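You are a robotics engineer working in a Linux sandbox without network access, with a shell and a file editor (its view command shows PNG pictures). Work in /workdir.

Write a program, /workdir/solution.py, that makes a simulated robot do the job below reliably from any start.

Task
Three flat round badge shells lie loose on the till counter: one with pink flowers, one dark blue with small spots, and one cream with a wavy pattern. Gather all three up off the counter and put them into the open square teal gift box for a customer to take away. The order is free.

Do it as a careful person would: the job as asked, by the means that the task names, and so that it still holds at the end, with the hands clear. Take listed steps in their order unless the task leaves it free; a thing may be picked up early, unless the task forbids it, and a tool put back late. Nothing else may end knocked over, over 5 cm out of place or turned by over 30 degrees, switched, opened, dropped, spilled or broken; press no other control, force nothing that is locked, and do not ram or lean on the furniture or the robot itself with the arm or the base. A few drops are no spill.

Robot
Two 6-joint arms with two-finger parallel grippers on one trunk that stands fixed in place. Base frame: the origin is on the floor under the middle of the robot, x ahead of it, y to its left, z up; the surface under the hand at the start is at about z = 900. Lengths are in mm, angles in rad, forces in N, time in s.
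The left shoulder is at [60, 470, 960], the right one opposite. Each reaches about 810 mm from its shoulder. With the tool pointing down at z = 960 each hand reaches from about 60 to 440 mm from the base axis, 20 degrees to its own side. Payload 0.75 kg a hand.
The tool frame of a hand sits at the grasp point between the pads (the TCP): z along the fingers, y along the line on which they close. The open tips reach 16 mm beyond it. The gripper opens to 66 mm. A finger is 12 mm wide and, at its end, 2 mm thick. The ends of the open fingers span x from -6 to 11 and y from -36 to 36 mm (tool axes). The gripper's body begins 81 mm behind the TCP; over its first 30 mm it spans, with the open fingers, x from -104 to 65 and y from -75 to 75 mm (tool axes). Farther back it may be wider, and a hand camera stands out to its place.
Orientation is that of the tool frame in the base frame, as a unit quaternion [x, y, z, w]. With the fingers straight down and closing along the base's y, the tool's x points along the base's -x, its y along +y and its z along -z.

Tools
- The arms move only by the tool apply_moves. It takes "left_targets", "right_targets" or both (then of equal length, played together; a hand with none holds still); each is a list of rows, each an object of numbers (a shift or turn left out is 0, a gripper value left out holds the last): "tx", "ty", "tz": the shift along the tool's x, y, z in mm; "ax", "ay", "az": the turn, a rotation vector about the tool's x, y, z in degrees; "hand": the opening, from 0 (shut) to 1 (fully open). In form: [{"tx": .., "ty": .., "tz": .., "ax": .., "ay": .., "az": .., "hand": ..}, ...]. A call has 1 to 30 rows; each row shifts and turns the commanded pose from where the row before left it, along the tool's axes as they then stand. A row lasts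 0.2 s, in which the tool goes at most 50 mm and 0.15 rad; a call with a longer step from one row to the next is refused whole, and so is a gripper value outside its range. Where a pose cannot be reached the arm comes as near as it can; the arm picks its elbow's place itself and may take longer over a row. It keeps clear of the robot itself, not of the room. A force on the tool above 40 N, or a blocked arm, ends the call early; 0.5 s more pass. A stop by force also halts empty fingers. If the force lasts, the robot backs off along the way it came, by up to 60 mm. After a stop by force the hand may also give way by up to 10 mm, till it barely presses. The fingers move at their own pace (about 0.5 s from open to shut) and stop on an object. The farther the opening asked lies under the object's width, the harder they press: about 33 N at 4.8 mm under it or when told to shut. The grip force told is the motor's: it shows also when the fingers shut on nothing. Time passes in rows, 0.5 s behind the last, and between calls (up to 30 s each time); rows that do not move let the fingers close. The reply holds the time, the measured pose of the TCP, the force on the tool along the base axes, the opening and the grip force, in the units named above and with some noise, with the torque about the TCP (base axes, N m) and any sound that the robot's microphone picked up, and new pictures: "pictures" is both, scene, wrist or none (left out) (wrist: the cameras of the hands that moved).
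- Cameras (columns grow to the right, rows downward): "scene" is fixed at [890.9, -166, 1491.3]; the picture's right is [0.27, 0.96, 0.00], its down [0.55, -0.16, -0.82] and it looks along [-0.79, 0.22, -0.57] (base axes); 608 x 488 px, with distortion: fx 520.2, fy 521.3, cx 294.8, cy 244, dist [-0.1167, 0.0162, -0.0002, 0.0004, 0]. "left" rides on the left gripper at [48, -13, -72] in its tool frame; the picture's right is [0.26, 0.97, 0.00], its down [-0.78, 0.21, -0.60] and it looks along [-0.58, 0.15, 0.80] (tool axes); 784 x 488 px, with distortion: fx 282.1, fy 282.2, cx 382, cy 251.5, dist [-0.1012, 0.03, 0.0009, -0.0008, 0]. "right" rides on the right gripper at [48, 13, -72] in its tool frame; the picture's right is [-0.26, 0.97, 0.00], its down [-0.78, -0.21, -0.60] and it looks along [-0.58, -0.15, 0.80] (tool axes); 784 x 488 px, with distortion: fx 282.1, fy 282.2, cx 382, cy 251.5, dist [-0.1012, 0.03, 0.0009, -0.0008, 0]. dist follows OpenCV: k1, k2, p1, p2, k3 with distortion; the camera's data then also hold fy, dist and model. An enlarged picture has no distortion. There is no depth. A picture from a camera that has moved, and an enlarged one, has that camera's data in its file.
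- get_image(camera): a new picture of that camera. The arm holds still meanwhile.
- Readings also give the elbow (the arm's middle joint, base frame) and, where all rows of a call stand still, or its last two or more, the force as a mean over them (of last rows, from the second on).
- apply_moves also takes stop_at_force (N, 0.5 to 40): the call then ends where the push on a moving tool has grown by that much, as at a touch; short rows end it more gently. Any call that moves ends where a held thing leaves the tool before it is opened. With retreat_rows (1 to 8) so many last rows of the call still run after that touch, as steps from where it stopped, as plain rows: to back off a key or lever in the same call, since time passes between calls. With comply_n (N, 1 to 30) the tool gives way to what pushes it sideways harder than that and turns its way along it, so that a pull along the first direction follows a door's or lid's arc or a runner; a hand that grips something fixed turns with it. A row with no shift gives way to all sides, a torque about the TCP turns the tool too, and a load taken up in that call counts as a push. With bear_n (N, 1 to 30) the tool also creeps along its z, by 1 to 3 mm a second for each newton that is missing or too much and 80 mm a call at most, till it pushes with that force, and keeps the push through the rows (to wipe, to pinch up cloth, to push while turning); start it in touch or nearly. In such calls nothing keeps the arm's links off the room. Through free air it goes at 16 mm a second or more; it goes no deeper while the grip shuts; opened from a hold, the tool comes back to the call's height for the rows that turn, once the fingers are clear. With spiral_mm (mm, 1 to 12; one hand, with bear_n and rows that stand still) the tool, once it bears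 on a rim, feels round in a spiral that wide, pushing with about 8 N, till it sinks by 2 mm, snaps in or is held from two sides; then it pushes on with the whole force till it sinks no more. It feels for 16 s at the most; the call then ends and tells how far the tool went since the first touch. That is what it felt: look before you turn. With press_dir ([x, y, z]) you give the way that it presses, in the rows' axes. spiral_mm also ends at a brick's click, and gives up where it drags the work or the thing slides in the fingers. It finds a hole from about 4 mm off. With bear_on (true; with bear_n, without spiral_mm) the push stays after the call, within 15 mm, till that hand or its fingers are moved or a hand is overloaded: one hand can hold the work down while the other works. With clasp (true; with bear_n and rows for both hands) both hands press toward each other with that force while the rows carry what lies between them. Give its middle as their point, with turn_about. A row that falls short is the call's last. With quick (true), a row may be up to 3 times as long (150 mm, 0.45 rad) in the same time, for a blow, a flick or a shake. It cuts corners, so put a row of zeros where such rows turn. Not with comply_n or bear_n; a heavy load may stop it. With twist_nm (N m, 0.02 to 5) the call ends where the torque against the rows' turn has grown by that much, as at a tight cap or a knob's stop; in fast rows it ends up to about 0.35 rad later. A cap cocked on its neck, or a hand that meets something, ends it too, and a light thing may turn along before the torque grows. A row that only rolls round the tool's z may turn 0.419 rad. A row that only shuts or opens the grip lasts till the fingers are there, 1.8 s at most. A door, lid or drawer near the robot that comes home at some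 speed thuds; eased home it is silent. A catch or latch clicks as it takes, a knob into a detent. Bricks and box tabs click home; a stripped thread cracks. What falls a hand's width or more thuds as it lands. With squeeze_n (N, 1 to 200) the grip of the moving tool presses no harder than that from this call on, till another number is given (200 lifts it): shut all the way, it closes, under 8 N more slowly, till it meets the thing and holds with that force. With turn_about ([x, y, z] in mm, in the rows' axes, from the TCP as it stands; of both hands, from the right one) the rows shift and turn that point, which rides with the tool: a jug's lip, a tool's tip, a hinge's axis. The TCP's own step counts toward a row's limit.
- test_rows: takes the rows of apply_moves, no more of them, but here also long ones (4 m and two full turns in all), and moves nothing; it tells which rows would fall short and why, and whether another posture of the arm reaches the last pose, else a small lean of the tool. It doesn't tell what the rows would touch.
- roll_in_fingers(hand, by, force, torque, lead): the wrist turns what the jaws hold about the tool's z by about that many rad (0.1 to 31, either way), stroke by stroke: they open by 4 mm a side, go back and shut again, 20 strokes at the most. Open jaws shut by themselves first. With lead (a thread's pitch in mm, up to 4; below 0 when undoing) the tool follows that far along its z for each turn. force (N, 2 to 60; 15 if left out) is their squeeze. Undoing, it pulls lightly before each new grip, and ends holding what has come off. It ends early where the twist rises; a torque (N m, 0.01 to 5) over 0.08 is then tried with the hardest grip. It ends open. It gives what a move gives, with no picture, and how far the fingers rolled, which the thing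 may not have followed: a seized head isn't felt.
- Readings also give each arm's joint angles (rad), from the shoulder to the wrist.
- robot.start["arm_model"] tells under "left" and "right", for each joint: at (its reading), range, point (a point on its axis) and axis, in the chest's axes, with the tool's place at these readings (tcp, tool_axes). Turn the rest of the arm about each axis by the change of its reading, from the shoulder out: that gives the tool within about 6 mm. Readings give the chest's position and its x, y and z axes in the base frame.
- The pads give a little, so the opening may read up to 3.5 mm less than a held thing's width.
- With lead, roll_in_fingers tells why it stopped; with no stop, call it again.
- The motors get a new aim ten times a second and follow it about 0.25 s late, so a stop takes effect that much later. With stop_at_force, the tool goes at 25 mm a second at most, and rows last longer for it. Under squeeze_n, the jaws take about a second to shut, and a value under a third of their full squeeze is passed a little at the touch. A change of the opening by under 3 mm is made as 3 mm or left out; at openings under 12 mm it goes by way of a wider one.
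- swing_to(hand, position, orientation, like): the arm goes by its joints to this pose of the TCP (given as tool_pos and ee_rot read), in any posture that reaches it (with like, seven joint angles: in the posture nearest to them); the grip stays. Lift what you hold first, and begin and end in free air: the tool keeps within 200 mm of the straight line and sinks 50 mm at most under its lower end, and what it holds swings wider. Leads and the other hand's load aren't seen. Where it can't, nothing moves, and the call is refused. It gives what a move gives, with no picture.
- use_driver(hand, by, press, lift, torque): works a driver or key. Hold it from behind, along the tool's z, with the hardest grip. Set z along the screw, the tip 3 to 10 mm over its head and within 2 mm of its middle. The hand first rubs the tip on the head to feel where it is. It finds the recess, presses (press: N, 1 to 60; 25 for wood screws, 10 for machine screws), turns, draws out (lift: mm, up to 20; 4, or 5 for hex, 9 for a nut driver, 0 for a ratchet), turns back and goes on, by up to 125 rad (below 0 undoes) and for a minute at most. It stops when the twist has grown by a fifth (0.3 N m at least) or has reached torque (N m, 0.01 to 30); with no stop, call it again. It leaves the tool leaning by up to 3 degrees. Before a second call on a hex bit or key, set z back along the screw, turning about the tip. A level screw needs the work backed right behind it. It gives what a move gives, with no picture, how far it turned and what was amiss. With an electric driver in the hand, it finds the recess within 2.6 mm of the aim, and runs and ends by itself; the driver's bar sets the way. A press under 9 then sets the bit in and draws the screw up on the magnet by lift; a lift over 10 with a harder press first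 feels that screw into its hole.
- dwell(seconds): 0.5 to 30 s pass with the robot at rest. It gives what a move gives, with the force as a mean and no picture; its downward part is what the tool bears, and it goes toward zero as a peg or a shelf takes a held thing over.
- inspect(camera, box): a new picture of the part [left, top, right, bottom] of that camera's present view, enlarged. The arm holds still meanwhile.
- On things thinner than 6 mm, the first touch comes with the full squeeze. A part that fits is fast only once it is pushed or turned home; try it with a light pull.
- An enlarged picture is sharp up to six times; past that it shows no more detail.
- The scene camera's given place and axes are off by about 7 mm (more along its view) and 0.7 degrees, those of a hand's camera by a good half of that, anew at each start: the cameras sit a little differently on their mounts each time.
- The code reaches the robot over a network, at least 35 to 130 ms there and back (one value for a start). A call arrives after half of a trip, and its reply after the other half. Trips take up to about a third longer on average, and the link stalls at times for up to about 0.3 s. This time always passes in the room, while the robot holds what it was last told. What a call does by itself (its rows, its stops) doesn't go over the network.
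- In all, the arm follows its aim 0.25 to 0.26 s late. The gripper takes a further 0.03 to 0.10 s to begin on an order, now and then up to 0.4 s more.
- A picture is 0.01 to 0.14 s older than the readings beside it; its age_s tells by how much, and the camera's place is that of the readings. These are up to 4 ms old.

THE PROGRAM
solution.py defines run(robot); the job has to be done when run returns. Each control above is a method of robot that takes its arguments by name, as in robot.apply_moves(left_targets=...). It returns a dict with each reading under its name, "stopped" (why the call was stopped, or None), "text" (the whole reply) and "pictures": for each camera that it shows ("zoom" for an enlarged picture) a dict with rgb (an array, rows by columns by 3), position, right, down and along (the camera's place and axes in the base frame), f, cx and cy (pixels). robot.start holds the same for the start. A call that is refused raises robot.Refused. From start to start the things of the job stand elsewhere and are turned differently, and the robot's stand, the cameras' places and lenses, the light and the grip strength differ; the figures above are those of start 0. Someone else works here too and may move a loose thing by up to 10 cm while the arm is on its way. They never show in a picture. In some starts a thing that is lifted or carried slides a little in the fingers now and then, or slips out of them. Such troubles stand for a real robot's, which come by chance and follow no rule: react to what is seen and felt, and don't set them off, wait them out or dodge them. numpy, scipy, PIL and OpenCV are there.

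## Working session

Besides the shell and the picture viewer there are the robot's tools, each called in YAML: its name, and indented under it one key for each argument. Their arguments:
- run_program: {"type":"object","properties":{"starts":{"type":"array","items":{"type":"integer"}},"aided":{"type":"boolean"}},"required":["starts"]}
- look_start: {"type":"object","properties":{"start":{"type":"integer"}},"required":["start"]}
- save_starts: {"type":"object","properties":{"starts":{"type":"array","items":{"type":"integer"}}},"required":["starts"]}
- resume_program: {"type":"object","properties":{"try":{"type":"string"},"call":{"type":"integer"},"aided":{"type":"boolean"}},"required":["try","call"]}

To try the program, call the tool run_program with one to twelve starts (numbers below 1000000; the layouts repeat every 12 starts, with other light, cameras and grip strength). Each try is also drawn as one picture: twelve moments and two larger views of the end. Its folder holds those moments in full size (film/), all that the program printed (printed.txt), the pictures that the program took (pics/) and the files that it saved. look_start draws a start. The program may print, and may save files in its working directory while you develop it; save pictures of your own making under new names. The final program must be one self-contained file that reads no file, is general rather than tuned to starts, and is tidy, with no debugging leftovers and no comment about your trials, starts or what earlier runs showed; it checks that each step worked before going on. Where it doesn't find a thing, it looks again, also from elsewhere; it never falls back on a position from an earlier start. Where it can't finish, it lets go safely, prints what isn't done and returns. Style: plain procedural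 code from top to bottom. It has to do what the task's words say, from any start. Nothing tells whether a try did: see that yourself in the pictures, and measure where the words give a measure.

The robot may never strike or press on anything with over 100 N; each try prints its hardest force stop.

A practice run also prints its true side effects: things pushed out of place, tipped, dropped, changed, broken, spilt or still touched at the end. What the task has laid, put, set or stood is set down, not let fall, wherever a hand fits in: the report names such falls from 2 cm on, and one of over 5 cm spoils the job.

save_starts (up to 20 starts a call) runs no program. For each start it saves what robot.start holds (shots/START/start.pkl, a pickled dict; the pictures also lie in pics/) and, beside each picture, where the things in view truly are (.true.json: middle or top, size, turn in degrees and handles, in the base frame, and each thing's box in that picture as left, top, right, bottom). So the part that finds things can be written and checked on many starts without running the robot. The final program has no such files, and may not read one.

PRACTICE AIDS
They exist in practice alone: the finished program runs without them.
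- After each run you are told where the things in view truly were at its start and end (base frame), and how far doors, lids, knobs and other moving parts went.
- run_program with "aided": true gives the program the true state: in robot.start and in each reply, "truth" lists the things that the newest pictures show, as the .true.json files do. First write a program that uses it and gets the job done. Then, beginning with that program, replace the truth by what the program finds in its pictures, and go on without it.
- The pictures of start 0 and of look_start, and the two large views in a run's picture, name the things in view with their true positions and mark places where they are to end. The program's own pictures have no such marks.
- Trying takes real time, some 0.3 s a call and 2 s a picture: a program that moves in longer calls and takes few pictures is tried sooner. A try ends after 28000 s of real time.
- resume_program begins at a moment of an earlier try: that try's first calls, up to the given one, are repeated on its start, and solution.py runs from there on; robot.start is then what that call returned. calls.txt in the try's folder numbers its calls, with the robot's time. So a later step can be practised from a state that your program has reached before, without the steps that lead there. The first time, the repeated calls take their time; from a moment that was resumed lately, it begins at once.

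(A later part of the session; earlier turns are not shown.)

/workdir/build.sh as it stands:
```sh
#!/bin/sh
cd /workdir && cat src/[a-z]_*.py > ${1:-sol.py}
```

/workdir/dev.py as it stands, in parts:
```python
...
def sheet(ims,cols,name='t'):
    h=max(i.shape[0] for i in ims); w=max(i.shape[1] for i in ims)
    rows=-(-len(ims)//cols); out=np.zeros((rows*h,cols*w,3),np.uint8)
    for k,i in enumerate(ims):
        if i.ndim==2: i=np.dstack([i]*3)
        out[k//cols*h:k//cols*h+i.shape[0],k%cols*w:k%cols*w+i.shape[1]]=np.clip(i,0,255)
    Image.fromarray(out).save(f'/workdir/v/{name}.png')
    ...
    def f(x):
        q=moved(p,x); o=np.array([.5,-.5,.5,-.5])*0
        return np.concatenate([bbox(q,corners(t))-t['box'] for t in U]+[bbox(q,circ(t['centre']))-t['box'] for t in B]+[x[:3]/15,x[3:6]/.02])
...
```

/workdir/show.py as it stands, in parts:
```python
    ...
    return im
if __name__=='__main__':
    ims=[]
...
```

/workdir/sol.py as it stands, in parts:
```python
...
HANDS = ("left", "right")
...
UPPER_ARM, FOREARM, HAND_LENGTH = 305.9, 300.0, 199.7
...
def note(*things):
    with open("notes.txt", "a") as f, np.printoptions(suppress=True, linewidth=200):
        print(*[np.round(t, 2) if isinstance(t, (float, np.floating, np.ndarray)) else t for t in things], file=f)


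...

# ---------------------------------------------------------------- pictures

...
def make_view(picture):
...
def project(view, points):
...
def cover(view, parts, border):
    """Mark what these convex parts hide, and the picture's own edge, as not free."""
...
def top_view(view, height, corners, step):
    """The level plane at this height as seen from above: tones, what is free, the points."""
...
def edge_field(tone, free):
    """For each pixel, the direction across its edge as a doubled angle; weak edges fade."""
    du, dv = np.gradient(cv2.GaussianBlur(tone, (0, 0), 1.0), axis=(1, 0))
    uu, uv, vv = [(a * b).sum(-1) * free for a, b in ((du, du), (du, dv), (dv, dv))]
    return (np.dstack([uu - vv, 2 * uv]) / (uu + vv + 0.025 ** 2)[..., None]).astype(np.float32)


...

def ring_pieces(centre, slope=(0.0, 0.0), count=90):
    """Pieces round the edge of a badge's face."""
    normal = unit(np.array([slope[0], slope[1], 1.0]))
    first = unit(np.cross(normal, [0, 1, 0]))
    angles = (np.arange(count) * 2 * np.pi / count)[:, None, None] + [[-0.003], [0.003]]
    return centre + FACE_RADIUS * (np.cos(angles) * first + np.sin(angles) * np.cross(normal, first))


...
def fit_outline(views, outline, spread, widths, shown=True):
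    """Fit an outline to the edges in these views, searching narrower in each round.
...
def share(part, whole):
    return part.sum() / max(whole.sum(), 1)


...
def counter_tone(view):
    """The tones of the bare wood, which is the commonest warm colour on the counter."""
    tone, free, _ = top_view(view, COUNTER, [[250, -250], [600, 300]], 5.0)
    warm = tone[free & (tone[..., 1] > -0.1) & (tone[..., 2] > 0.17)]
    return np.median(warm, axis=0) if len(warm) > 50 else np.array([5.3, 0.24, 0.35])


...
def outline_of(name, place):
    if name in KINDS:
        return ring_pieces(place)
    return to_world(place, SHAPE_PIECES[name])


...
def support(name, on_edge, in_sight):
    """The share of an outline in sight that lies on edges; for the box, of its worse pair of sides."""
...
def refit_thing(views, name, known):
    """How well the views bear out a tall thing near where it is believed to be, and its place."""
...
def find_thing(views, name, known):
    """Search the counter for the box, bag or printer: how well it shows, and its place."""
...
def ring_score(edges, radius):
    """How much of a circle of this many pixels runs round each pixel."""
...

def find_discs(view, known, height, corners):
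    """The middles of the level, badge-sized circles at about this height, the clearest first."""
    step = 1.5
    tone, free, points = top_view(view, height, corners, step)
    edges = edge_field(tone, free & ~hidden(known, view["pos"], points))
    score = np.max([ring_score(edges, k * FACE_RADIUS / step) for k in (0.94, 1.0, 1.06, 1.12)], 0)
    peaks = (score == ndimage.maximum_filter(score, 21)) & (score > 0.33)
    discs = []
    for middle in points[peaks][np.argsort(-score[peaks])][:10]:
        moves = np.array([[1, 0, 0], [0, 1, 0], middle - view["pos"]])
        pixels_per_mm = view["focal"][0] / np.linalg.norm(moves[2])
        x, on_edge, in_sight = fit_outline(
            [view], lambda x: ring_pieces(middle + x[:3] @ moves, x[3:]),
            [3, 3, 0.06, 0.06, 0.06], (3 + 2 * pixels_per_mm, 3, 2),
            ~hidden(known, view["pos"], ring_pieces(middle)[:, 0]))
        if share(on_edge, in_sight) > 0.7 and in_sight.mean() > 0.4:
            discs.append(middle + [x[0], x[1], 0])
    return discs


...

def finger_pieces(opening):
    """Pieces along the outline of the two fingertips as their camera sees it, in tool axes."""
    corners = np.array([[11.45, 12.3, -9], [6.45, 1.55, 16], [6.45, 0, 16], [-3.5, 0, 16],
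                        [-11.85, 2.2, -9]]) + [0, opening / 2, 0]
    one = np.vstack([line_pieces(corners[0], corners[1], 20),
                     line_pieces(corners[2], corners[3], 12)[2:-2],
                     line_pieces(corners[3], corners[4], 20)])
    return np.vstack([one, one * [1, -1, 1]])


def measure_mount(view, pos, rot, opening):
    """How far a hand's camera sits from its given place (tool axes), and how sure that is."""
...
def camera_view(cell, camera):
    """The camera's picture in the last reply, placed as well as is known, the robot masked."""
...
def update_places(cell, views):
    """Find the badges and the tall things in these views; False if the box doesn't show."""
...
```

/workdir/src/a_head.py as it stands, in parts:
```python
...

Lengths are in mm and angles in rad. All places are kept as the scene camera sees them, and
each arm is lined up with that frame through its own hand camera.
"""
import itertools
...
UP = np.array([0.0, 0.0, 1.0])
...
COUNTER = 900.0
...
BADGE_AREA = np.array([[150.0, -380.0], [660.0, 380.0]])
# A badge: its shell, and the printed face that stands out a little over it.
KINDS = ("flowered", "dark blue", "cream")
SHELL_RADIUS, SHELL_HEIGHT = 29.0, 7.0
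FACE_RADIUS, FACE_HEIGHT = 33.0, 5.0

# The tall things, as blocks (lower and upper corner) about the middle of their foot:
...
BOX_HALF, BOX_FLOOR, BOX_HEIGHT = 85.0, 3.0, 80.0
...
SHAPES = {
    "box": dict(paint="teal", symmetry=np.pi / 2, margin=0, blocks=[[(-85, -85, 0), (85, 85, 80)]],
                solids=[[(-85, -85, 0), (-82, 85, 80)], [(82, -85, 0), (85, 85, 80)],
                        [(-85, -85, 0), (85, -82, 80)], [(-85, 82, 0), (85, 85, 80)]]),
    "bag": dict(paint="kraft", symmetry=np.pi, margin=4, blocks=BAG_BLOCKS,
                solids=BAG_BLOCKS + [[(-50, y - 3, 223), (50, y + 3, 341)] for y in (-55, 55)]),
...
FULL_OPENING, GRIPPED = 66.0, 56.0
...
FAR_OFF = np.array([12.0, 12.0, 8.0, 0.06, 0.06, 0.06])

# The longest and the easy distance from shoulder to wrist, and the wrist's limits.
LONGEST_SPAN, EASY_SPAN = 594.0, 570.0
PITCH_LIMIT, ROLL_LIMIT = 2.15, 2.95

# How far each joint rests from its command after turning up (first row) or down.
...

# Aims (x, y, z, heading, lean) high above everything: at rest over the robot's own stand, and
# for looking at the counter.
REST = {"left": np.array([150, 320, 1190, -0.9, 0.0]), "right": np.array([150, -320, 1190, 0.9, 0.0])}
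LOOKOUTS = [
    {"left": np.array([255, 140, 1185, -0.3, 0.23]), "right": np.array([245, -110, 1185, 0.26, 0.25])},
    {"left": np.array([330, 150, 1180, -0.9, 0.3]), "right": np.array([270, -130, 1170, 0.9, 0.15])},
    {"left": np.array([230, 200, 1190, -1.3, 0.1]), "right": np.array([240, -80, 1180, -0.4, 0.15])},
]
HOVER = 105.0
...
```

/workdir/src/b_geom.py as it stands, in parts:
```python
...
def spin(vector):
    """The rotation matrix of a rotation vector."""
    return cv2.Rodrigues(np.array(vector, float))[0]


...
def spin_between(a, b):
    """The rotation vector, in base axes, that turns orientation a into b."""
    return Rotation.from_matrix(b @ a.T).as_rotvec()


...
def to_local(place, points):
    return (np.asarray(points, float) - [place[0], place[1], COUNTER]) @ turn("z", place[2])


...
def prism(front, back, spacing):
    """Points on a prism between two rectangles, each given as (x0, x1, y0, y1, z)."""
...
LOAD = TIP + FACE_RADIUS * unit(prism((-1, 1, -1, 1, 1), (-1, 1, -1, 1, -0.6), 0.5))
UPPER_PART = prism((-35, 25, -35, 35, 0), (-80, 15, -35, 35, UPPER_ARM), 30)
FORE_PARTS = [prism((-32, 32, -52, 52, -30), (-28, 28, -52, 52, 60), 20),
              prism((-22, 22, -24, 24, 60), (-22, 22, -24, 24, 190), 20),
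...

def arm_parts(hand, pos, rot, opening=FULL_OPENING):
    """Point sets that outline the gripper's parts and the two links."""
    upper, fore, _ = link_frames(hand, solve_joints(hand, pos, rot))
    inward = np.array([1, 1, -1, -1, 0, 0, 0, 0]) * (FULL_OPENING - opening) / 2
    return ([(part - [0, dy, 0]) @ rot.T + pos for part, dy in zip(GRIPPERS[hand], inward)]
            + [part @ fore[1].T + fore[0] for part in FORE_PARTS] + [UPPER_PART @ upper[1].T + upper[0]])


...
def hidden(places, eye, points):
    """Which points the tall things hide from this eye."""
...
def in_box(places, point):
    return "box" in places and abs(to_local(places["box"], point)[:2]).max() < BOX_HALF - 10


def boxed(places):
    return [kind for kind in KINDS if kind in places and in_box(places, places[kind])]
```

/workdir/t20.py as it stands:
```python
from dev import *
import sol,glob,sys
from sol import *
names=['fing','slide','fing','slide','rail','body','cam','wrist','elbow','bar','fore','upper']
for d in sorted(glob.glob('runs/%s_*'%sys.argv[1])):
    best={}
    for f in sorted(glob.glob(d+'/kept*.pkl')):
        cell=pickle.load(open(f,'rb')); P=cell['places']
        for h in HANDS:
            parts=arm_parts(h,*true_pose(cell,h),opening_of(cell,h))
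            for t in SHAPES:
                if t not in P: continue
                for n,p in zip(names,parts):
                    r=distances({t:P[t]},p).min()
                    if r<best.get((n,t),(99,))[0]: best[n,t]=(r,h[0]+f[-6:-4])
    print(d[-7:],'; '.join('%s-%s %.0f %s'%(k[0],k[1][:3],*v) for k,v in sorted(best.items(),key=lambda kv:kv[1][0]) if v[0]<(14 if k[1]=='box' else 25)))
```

View /workdir/v/t.png

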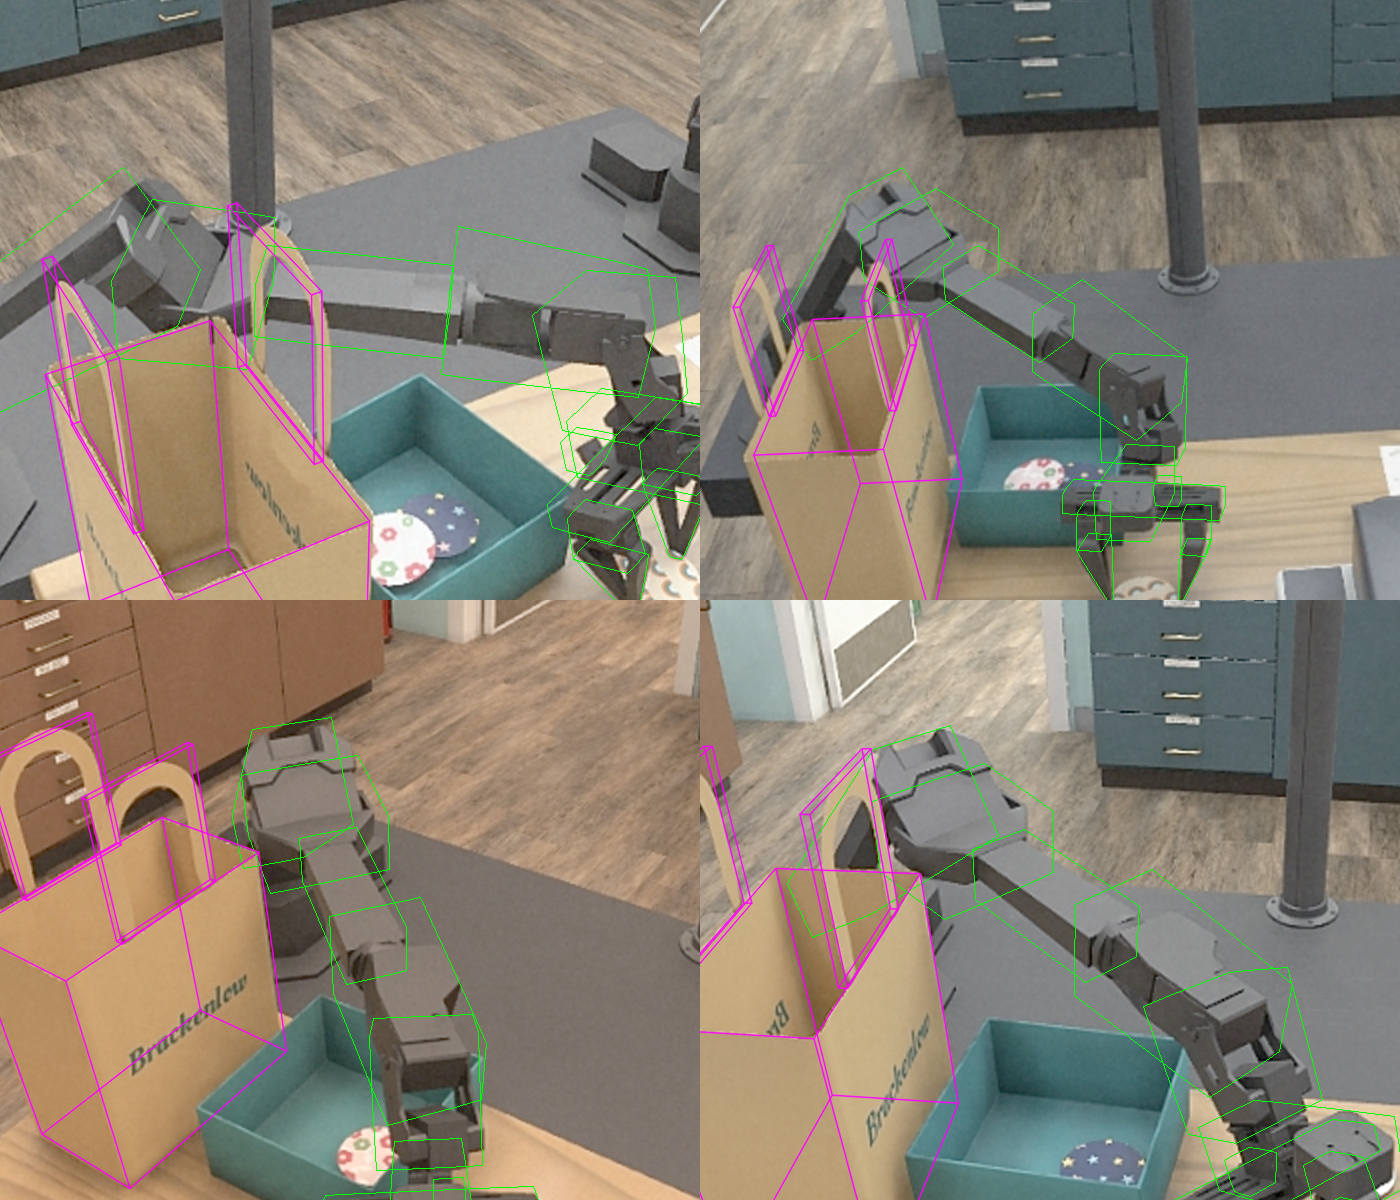

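```bash
cd /workdir && python - <<'EOF'
p='src/b_geom.py'; s=open(p).read()
a=s.index('FORE_PARTS ='); b=s.index('def arm_parts')
s=s[:a]+'''FORE_PARTS = [prism((-30, 26, -50, 50, -28), (-24, 24, -50, 50, 28), 14),
              prism((-24, 24, -50, 50, 28), (-22, 22, -24, 24, 64), 14),
              prism((-22, 22, -24, 24, 64), (-22, 22, -24, 24, 190), 20),
              prism((-28, 28, -32, 50, 190), (-28, 28, -32, 36, FOREARM + 22), 20)]


'''+s[b:]
open(p,'w').write(s)
EOF
./build.sh; sed -i "s/'elbow','bar'/'elbow','elbow','bar'/" t20.py; python t20.py 009 | grep -o 'elbow-bag [-0-9]*' | tr '\n' ' '; python - <<'EOF'
from dev import *
import sol
from sol import *
sol.note=lambda *a:0
ims=[]
for k in (7,13,36,37):
    cell=pickle.load(open(f'runs/009_start25/kept{k:02d}.pkl','rb')); views=[camera_view(cell,c) for c in('scene',)+HANDS]
    update_places(cell,views); P=cell['places']
    v=views[0]; c=[d for d in find_discs(v,P,905,np.array([[250,0],[400,140]])) if d[0]<350][0]
    x,on,ins=fit_outline(views,lambda x:(ring_pieces(np.zeros(3))*(30+x[3])/33+c+x[:3]),[5,5,5,3],(8,5,3,2))
    print(k,c+x[:3],30+x[3],on.mean(1),[np.round(np.median(top_view(v,907,(c+x[:3])[:2]+np.array([[-18],[18]]),1.)[0].reshape(-1,3),0)-counter_tone(v),2) for v in views])
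    if k in(7,37):
      for v in views:
        u=np.int32(project(v,c)); ims.append(cv2.resize(v['rgb'][max(u[1]-40,0):u[1]+40,u[0]-40:u[0]+40],None,fx=4,fy=4,interpolation=cv2.INTER_CUBIC))
sheet(ims,6)
EOF
```

```text
elbow-bag 6 elbow-bag -2 elbow-bag 10 elbow-bag 11 elbow-bag 17 elbow-bag 8 elbow-bag 7 elbow-bag 19 7 [328.39  72.1  903.92] 28.741876679326143 [1. 1. 1.] [array([ 0.21, -0.26, -0.32], dtype=float32), array([ 0.38, -0.27, -0.4 ], dtype=float32), array([ 0.24, -0.27, -0.41], dtype=float32)]
13 [328.34  72.3  903.77] 28.750342596295752 [1. 1. 1.] [array([ 0.21, -0.26, -0.32], dtype=float32), array([ 0.38, -0.27, -0.4 ], dtype=float32), array([ 0.22, -0.27, -0.41], dtype=float32)]
36 [343.26  71.44 907.11] 28.79988809379073 [1.   0.22 0.27] [array([ 0.24, -0.26, -0.31], dtype=float32), array([ 0.22, -0.27, -0.39], dtype=float32), array([ 0.05, -0.27, -0.41], dtype=float32)]
37 [325.29  72.51 899.92] 29.138514747801985 [0.47 0.28 0.89] [array([ 0.17, -0.26, -0.3 ], dtype=float32), array([ 0.49, -0.27, -0.4 ], dtype=float32), array([ 0.34, -0.27, -0.42], dtype=float32)]
```

View /workdir/v/t.png

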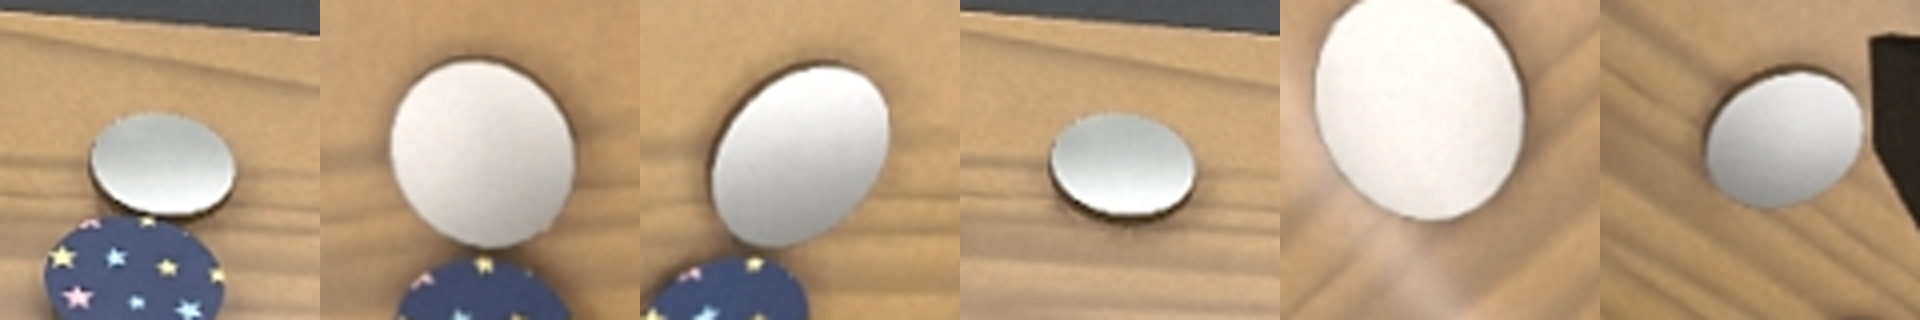

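```bash
cd /workdir && cp -r src v/src_009
python - <<'EOF'
import re
def edit(p,pairs):
    s=open(p).read()
    for a,b in pairs:
        assert a in s,(p,a)
        s=s.replace(a,b)
    open(p,'w').write(s)
edit('src/a_head.py',[
('''Lengths are in mm and angles in rad. All places are kept as the scene camera sees them, and
each arm is lined up with that frame through its own hand camera.
''','''The three cameras are lined up with each other on the outlines of the things they see, which
also shows how far each hand truly is from where it is read to be. A badge is gripped by its
rim with the fingertips on the counter; one that the hand nearer the box can't get at is first
laid within its reach by the other. Whenever a step fails, everything is looked for anew.

Lengths are in mm and angles in rad. An aim is (x, y, z, heading, lean) of the fingertips.
'''),
('''KINDS = ("flowered", "dark blue", "cream")
SHELL_RADIUS, SHELL_HEIGHT = 29.0, 7.0
FACE_RADIUS, FACE_HEIGHT = 33.0, 5.0
''','''PRINTS = ("flowered", "dark blue", "cream")
KINDS = PRINTS + ("face-down",)
SHELL_RADIUS, SHELL_HEIGHT = 29.0, 7.0
FACE_RADIUS, FACE_HEIGHT = 33.0, 5.0
RADII = {kind: FACE_RADIUS if kind in PRINTS else SHELL_RADIUS for kind in KINDS}
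'''),
('''# The longest and the easy distance from shoulder to wrist, and the wrist's limits.
LONGEST_SPAN, EASY_SPAN = 594.0, 570.0
PITCH_LIMIT, ROLL_LIMIT = 2.15, 2.95
''','''# The longest and the easy distance from shoulder to wrist, and how far the joints are turned.
LONGEST_SPAN, EASY_SPAN = 594.0, 570.0
JOINT_LIMITS = np.array([[-2.9, -1.5, 0.25, -1.3, 0.3, -3.0], [2.9, 1.35, 2.7, 1.3, 2.16, 3.0]])
'''),
('''# Aims (x, y, z, heading, lean) high above''','''# Aims high above'''),
('''everything: at rest over the robot's own stand, and
# for looking at the counter.''','''everything: at rest over the robot's own stand, and for looking at the counter.'''),
('''[150, 320, 1190, -0.9, 0.0]), "right": np.array([150, -320, 1190, 0.9, 0.0])''','''[150, 320, 1180, -0.9, 0.1]), "right": np.array([150, -320, 1180, 0.9, 0.1])'''),
('''    {"left": np.array([330, 150, 1180, -0.9, 0.3]), "right": np.array([270, -130, 1170, 0.9, 0.15])},
    {"left": np.array([230, 200, 1190, -1.3, 0.1]), "right": np.array([240, -80, 1180, -0.4, 0.15])},
''','''    {"left": np.array([330, 170, 1170, -0.9, 0.2]), "right": np.array([250, -140, 1150, 0.7, 0.05])},
    {"left": np.array([210, 130, 1150, -0.7, 0.0]), "right": np.array([180, -190, 1180, 0.1, 0.15])},
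'''),
])
edit('src/b_geom.py',[
('''

def boxed(places):
    return [kind for kind in KINDS if kind in places and in_box(places, places[kind])]''','''

def loose(places):
    """The kinds of the badges that are known to lie outside the box."""
    return [kind for kind in KINDS if kind in places]'''),
])
edit('src/c_pics.py',[
('''def ring_pieces(centre, slope=(0.0, 0.0), count=90):
    """Pieces round the edge of a badge's face."""''','''def ring_pieces(centre, radius, slope=(0.0, 0.0), count=90):
    """Pieces round the edge of a badge."""'''),
('centre + FACE_RADIUS * (','centre + radius * ('),
])
s=open('src/d_find.py').read()
s=s.replace("return ring_pieces(place)","return ring_pieces(place, RADII[name])")
a=s.index('def find_discs'); b=s.index('def finger_pieces')
s=s[:a]+'''def find_discs(view, known, height, corners, radius):
    """The middles of the level circles of about this size and height, the clearest first."""
    step = 1.5
    tone, free, points = top_view(view, height, corners, step)
    edges = edge_field(tone, free & ~hidden(known, view["pos"], points))
    score = np.max([ring_score(edges, k * radius / step) for k in (0.94, 1.0, 1.06, 1.12)], 0)
    peaks = (score == ndimage.maximum_filter(score, 21)) & (score > 0.33)
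    discs = []
    for middle in points[peaks][np.argsort(-score[peaks])][:10]:
        moves = np.array([[1, 0, 0], [0, 1, 0], middle - view["pos"]])
        pixels_per_mm = view["focal"][0] / np.linalg.norm(moves[2])
        x, on_edge, in_sight = fit_outline(
            [view], lambda x: ring_pieces(middle + x[:3] @ moves, radius, x[3:]),
            [3, 3, 0.06, 0.06, 0.06], (3 + 2 * pixels_per_mm, 3, 2),
            ~hidden(known, view["pos"], ring_pieces(middle, radius)[:, 0]))
        if share(on_edge, in_sight) > 0.7 and in_sight.mean() > 0.4:
            discs.append(middle + [x[0], x[1], 0])
    return discs


def badge_kind(view, known, middle, wood):
    """Which badge this disc is by its print or its bare metal back, or None."""
    tone, free, points = top_view(view, middle[2], middle[:2] + np.array([[-30], [30]]), 1.0)
    radius = np.linalg.norm(points - middle, axis=-1)
    shown = free & ~hidden(known, view["pos"], points)
    face = shown & (radius < 0.85 * SHELL_RADIUS)
    if face.sum() < 700:
        return None
    ground = np.median(tone[face], axis=0)
    marks = tone[face] - ground
    bright, red, yellow = ground - wood
    light, dark = np.mean(marks[:, 0] > 0.25), np.mean(marks[:, 0] < -0.45)
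    pink = np.mean(marks[:, 1] - 0.5 * marks[:, 2] > 0.22)
    fine = cv2.GaussianBlur(tone, (0, 0), 1) - cv2.GaussianBlur(tone, (0, 0), 4.5)
    detail = np.percentile(np.linalg.norm(fine[face & (radius < 20)], axis=1), 80) if face[30, 30] else 1
    core = np.mean(abs(tone[face & (radius < 9)][:, 0] - ground[0]) > 0.3) if face[30, 30] else 0
    note("disc", view["name"], middle, bright, red, yellow, light, dark, pink, np.round(detail, 3) * 1000, core)
    if core > 0.6:
        return None
    if detail < 0.04:
        return "face-down" if bright > -0.5 and -0.6 < red < -0.12 and -0.6 < yellow < -0.17 else None
    if bright > -0.15 and red < -0.03 and light < 0.05 and dark < 0.16:
        return "flowered" if pink > 0.06 else "cream"
    if bright < 0 and yellow < -0.45 and red > -0.7 and 0.04 < light < 0.2 and dark < 0.05:
        return "dark blue"
    return None


def find_badges(view, known):
    """The kind and middle of each badge that shows in this view, the clearest first."""
    wood, found = counter_tone(view), []
    for radius in (FACE_RADIUS, SHELL_RADIUS):
        for middle in find_discs(view, known, COUNTER + FACE_HEIGHT, BADGE_AREA, radius):
            kind = badge_kind(view, known, middle, wood)
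            if kind and RADII[kind] == radius:
                found.append((kind, middle))
    return found


'''+s[b:]
open('src/d_find.py','w').write(s)
EOF
cat > src/e_look.py <<'EOF'


# ---------------------------------------------------------------- lining up the cameras

def read_pose(cell, arm):
    reply = cell["reply"]
    return (np.array(reply[arm["name"] + "_tool_pos"], float),
            Rotation.from_quat(reply[arm["name"] + "_ee_rot"]).as_matrix())


def true_pose(cell, arm):
    """The tool's pose as read, with the error that its camera has shown."""
    pos, rot = read_pose(cell, arm)
    return pos + arm["error"][:3], spin(arm["error"][3:]) @ rot


def opening_of(cell, arm):
    return cell["reply"][arm["name"] + "_opening"]


def moved_view(view, error):
    """The view shifted by error[:3] and turned about its pivot by error[3:]."""
    twist, pivot = spin(error[3:]), view["pivot"] + error[:3]
    return dict(view, pivot=pivot, pos=pivot + twist @ (view["pos"] - view["pivot"]),
                axes=twist @ view["axes"])


def correct(cell, view, error):
    """Take over a newly found error of this view's camera, for the view and from now on."""
    old = cell[view["name"]]["error"]
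    cell[view["name"]]["error"] = np.r_[
        old[:3] + error[:3], spin_between(np.eye(3), spin(error[3:]) @ spin(old[3:]))]
    view.update(moved_view(view, error))


def camera_view(cell, camera):
    """The camera's picture in the last reply, placed as well as is known, the robot masked."""
    view = make_view(cell["reply"]["pictures"][camera])
    view.update(name=camera, pivot=view["pos"])
    if camera in HANDS:
        arm = cell[camera]
        pos, rot = read_pose(cell, arm)
        if arm["mount_fit"] < 0.93 and opening_of(cell, arm) > FULL_OPENING - 1:
            mount, fit = measure_mount(view, pos, rot, opening_of(cell, arm))
            if fit > arm["mount_fit"]:
                arm.update(mount=mount, mount_fit=fit)
        view.update(pos=view["pos"] + rot @ arm["mount"], pivot=pos)
    parts = []
    for hand in HANDS:
        pos, rot = true_pose(cell, cell[hand])
        parts += arm_parts(hand, pos, rot, opening_of(cell, cell[hand]))
        parts += [LOAD @ rot.T + pos] if cell[hand]["holds"] else []
    return cover(moved_view(view, cell[camera]["error"]), parts, 3)


def on_level(view, uv, height):
    """The point at this height that shows at this pixel."""
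    lens = np.array([[view["focal"][0], 0, view["mid"][0]],
                     [0, view["focal"][1], view["mid"][1]], [0, 0, 1]])
    ray = view["axes"] @ np.r_[cv2.undistortPoints(uv[None, None], lens, view["dist"])[0, 0], 1]
    return view["pos"] + ray * (height - view["pos"][2]) / ray[2]


def merge_badges(cell, views):
    """The badges in all these views, each view being brought onto those before it."""
    places, badges = cell["places"], []
    for view in views:
        shared, fresh = [], []
        for kind, middle in find_badges(view, places):
            near = [old for other, old in badges if other == kind and np.linalg.norm(old - middle) < 75]
            if not near:
                fresh.append((kind, project(view, middle)))
            elif kind in PRINTS and not in_box(places, middle):
                shared.append((near[0], project(view, middle)))

        def costs(error):
            misses = [project(moved_view(view, error), old) - uv for old, uv in shared]
            return np.r_[np.ravel(misses) / 1.5, error / FAR_OFF]

        correct(cell, view, least_squares(costs, np.zeros(6), x_scale=FAR_OFF).x)
        badges += [(kind, on_level(view, uv, COUNTER + FACE_HEIGHT)) for kind, uv in fresh]
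    return badges


def align(cell, views, camera_slacks, widths):
    """Move the views and the things until the outlines lie on the pictures' edges.

    Gives for each thing how well its outline is borne out.
    """
    places = cell["places"]
    names = [name for name in ("box", "printer") + KINDS if name in places]
    slacks = [[4, 4, 0.03] if name in SHAPES else [4, 4, 0.2] for name in names]
    outlines = [outline_of(name, places[name]) for name in names]
    owners = np.repeat(names, [len(pieces) for pieces in outlines])
    shown = np.array([~hidden(places, view["pos"], np.vstack(outlines)[:, 0]) for view in views])

    def split(x):
        return x[:6 * len(views)].reshape(-1, 6), x[6 * len(views):].reshape(-1, 3)

    def outline(x):
        errors, moves = split(x)
        pieces = np.vstack([outline_of(name, places[name] + move) for name, move in zip(names, moves)])
        return np.array([(pieces - view["pivot"] - error[:3]) @ spin(error[3:]) + view["pivot"]
                         for view, error in zip(views, errors)])

    x, on_edge, in_sight = fit_outline(views, outline, np.concatenate(camera_slacks + slacks),
                                       widths, shown)
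    errors, moves = split(x)
    for view, error in zip(views, errors):
        correct(cell, view, error)
    for name, move in zip(names, moves):
        places[name] = places[name] + move
    fits = {name: support(name, on_edge[:, owners == name], in_sight[:, owners == name])
            for name in names}
    note("align", views[-1]["name"], (errors[-1] * [1, 1, 1, 57.3, 57.3, 57.3]).round(1), (on_edge.sum(1) / (in_sight.sum(1) + 1e-9)).round(2), "|", *["%s %.2f %s %s;" % (n[:4], fits[n], in_sight[:, owners == n].sum(1), (m * [1, 1, 57.3 if n in SHAPES else 1]).round(1)) for n, m in zip(names, moves)])
    return fits


def update_thing(cell, views, name, least):
    """Check a tall thing's place, and look for it anew where that fails; False if it doesn't show."""
    places = cell["places"]
    fit, place = refit_thing(views, name, places) if name in places else (0, None)
    if fit < 0.5:
        found = find_thing(views, name, {other: places[other] for other in places if other != name})
        fit, place = found if found[0] > fit else (fit, place)
    if fit < least:
        return False
    if name in places:
        symmetry = SHAPES[name]["symmetry"]
        place[2] -= symmetry * np.round((place[2] - places[name][2]) / symmetry)
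    places[name] = place
    return True


def sort_badges(cell, badges):
    """Note which of the badges that were seen lie loose, and which are new in the box."""
    places, boxed = cell["places"], cell["boxed"]
    for kind, middle in sorted(badges, key=lambda badge: (badge[0] not in PRINTS, in_box(places, badge[1]))):
        local = to_local(places["box"], middle)
        if kind in PRINTS and not in_box(places, middle):
            boxed[:] = [each for each in boxed if each[0] != kind]
            places.setdefault(kind, middle)
        elif len(boxed) + len(loose(places)) >= len(PRINTS):
            continue
        elif not in_box(places, middle):
            places.setdefault(kind, middle)
        elif all(np.linalg.norm(local[:2] - old[:2]) > 15 and (other != kind or kind not in PRINTS)
                 for other, old in boxed) and kind not in places:
            boxed.append((kind, local + BOX_FLOOR * UP))


def update_places(cell, views):
    """Find the badges and the tall things in these views; False if the box doesn't show."""
    places = cell["places"]
    for kind in KINDS:
        places.pop(kind, None)
    badges = merge_badges(cell, views)
    update_thing(cell, views, "printer", 0.25)
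    if not update_thing(cell, views, "box", 0.2):
        return False
    sort_badges(cell, badges)
    fits = align(cell, views, [FAR_OFF / 3] * len(views), (14, 9, 6, 4, 2))

    # The pictures only tie the cameras to each other; the arms tie them to the base frame.
    drift = np.mean([cell[hand]["error"][:2] for hand in HANDS], axis=0)
    for view in views:
        correct(cell, view, np.r_[-drift, 0, 0, 0, 0])
    for place in places.values():
        place[:2] -= drift
    update_thing(cell, views, "bag", 0.45)
    return fits["box"] > 0.55
EOF
cat > conv.py <<'EOF'
import pickle, numpy as np
def load(f):
    c=pickle.load(open(f,'rb'))
    if 'errors' in c:
        from sol import in_box,to_local,KINDS
        c['scene']={}
        for k,e in c.pop('errors').items(): c[k].update(name=k,error=e)
        c['boxed']=[(k,to_local(c['places']['box'],c['places'][k])) for k in KINDS if k in c['places'] and in_box(c['places'],c['places'][k])]
        for k,_ in c['boxed']: del c['places'][k]
    return c
def fresh(reply):
    return dict(reply=reply,places={},boxed=[],scene=dict(name='scene',error=np.zeros(6)),**{h:dict(name=h,error=np.zeros(6),mount=np.zeros(3),mount_fit=0,holds=None,failed=[]) for h in('left','right')})
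EOF
cat > t22.py <<'EOF'
from dev import *
import sol,glob,sys,time,conv,re
from sol import *
from multiprocessing import Pool
def one(f):
    cell=conv.load(f); L=[]; sol.note=lambda *a:L.append(a)
    t=time.time(); views=[camera_view(cell,c) for c in('scene',)+HANDS]; ok=update_places(cell,views); P=cell['places']
    al=[a for a in L if a[0]=='align']
    return '%s %s %s loose %s boxed %s %s %.0fs'%(f[5:].replace('_start','/').replace('/kept',':')[:-4],ok,al and al[0][3],[k[:4] for k in loose(P)],[k[:4] for k,_ in cell['boxed']],[n for n in SHAPES if n not in P],time.time()-t),[(f,)+a[1:] for a in L if a[0]=='disc']
if __name__=='__main__':
    F=[f for f in sorted(glob.glob('runs/%s/kept*.pkl'%sys.argv[1])) if len(pickle.load(open(f,'rb'))['reply']['pictures'])==3]
    with Pool(2) as p: R=p.map(one,F)
    for r in R: print(r[0])
    pickle.dump([d for r in R for d in r[1]],open('v/discs.pkl','wb'))
EOF
cat src/a_*.py src/b_*.py src/c_*.py src/d_*.py src/e_*.py > sol.py; OMP_NUM_THREADS=1 OPENBLAS_NUM_THREADS=1 python t22.py '009_*' 2>&1 | tail -50
```

```text
009/24:01 True [0.9  0.92 0.95] loose ['flow', 'dark', 'crea'] boxed [] [] 8s
009/24:25 True [0.9  0.89 0.93] loose ['crea'] boxed ['flow', 'dark'] [] 4s
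009/24:31 True [0.88 0.92 0.94] loose ['crea'] boxed ['flow', 'dark'] [] 4s
009/24:43 True [0.88 0.82 0.91] loose [] boxed ['flow', 'dark', 'crea'] [] 4s
009/25:01 True [0.89 0.9  0.93] loose ['flow', 'dark', 'crea'] boxed [] [] 7s
009/25:07 True [0.91 0.89 0.93] loose ['dark', 'crea', 'face'] boxed [] [] 4s
009/25:13 True [0.92 0.91 0.92] loose ['dark', 'crea', 'face'] boxed [] [] 5s
009/25:36 True [0.91 0.91 0.91] loose ['face'] boxed ['dark', 'crea'] [] 4s
009/25:37 True [0.88 0.75 0.82] loose ['face'] boxed ['dark', 'crea'] [] 4s
009/25:38 True [0.9  0.91 0.85] loose ['face'] boxed ['dark', 'crea'] [] 4s
009/25:39 True [0.9  0.9  0.91] loose ['face'] boxed ['dark', 'crea'] [] 4s
009/25:40 True [0.84 0.54 0.67] loose ['face'] boxed ['dark', 'crea'] [] 6s
009/25:41 True [0.92 0.91 0.51] loose ['face'] boxed ['dark', 'crea'] [] 4s
009/26:01 True [0.86 0.94 0.96] loose ['flow', 'dark', 'crea'] boxed [] [] 7s
009/26:16 True [0.94 0.9  0.94] loose ['flow', 'crea'] boxed ['dark'] [] 4s
009/26:44 True [0.92 0.9  0.9 ] loose [] boxed ['flow', 'dark', 'crea'] [] 4s
009/27:01 True [0.97 0.96 0.93] loose ['flow', 'dark', 'crea'] boxed [] [] 8s
009/27:35 True [0.93 0.87 0.92] loose [] boxed ['flow', 'dark', 'crea'] [] 4s
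009/28:01 True [0.9  0.95 0.92] loose ['flow', 'dark', 'crea'] boxed [] [] 7s
009/28:04 True [0.9  0.93 0.94] loose ['flow', 'dark', 'crea'] boxed [] [] 5s
009/28:49 True [0.87 0.88 0.9 ] loose [] boxed ['flow', 'dark', 'crea'] [] 4s
009/29:01 True [0.89 0.92 0.92] loose ['flow', 'dark', 'crea'] boxed [] [] 8s
009/29:27 True [0.87 0.91 0.94] loose ['dark', 'crea'] boxed ['flow'] [] 4s
009/29:61 True [0.84 0.72 0.93] loose [] boxed ['flow', 'dark', 'crea'] [] 4s
009/30:01 True [0.91 0.89 0.86] loose ['flow', 'dark', 'crea'] boxed [] [] 9s
009/30:04 True [0.92 0.9  0.91] loose ['flow', 'dark', 'crea'] boxed [] [] 5s
009/30:19 True [0.9  0.85 0.87] loose ['flow', 'crea'] boxed ['dark'] [] 4s
009/30:42 True [0.87 0.85 0.85] loose [] boxed ['flow', 'dark', 'crea'] [] 5s
009/31:01 True [0.94 0.85 0.93] loose ['flow', 'dark', 'crea'] boxed [] [] 8s
009/31:50 True [0.93 0.79 0.98] loose [] boxed ['flow', 'dark', 'crea'] [] 6s
009/32:01 True [0.94 0.95 0.95] loose ['flow', 'dark', 'crea'] boxed [] [] 8s
009/32:16 True [0.94 0.96 0.95] loose ['dark', 'crea'] boxed ['flow'] [] 5s
009/32:39 True [0.92 0.93 0.87] loose [] boxed ['flow', 'dark', 'crea'] [] 3s
009/33:01 True [0.92 0.93 0.96] loose ['flow', 'dark', 'crea'] boxed [] [] 8s
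009/33:37 True [0.95 0.93 0.95] loose ['dark', 'crea'] boxed ['flow'] [] 4s
009/33:83 True [0.92 0.63 0.93] loose [] boxed ['flow', 'crea', 'dark'] [] 4s
009/34:01 True [0.91 0.87 0.96] loose ['flow', 'dark', 'crea'] boxed [] [] 8s
009/34:05 True [0.91 0.9  0.96] loose ['flow', 'dark', 'crea'] boxed [] [] 5s
009/34:35 True [0.82 0.77 0.94] loose [] boxed ['flow', 'dark', 'crea'] [] 3s
009/35:01 True [0.9  0.94 0.98] loose ['flow', 'dark', 'crea'] boxed [] [] 8s
009/35:05 True [0.9  0.94 0.98] loose ['flow', 'dark', 'crea'] boxed [] [] 5s
009/35:39 True [0.95 0.9  0.92] loose [] boxed ['flow', 'dark', 'crea'] [] 4s
```

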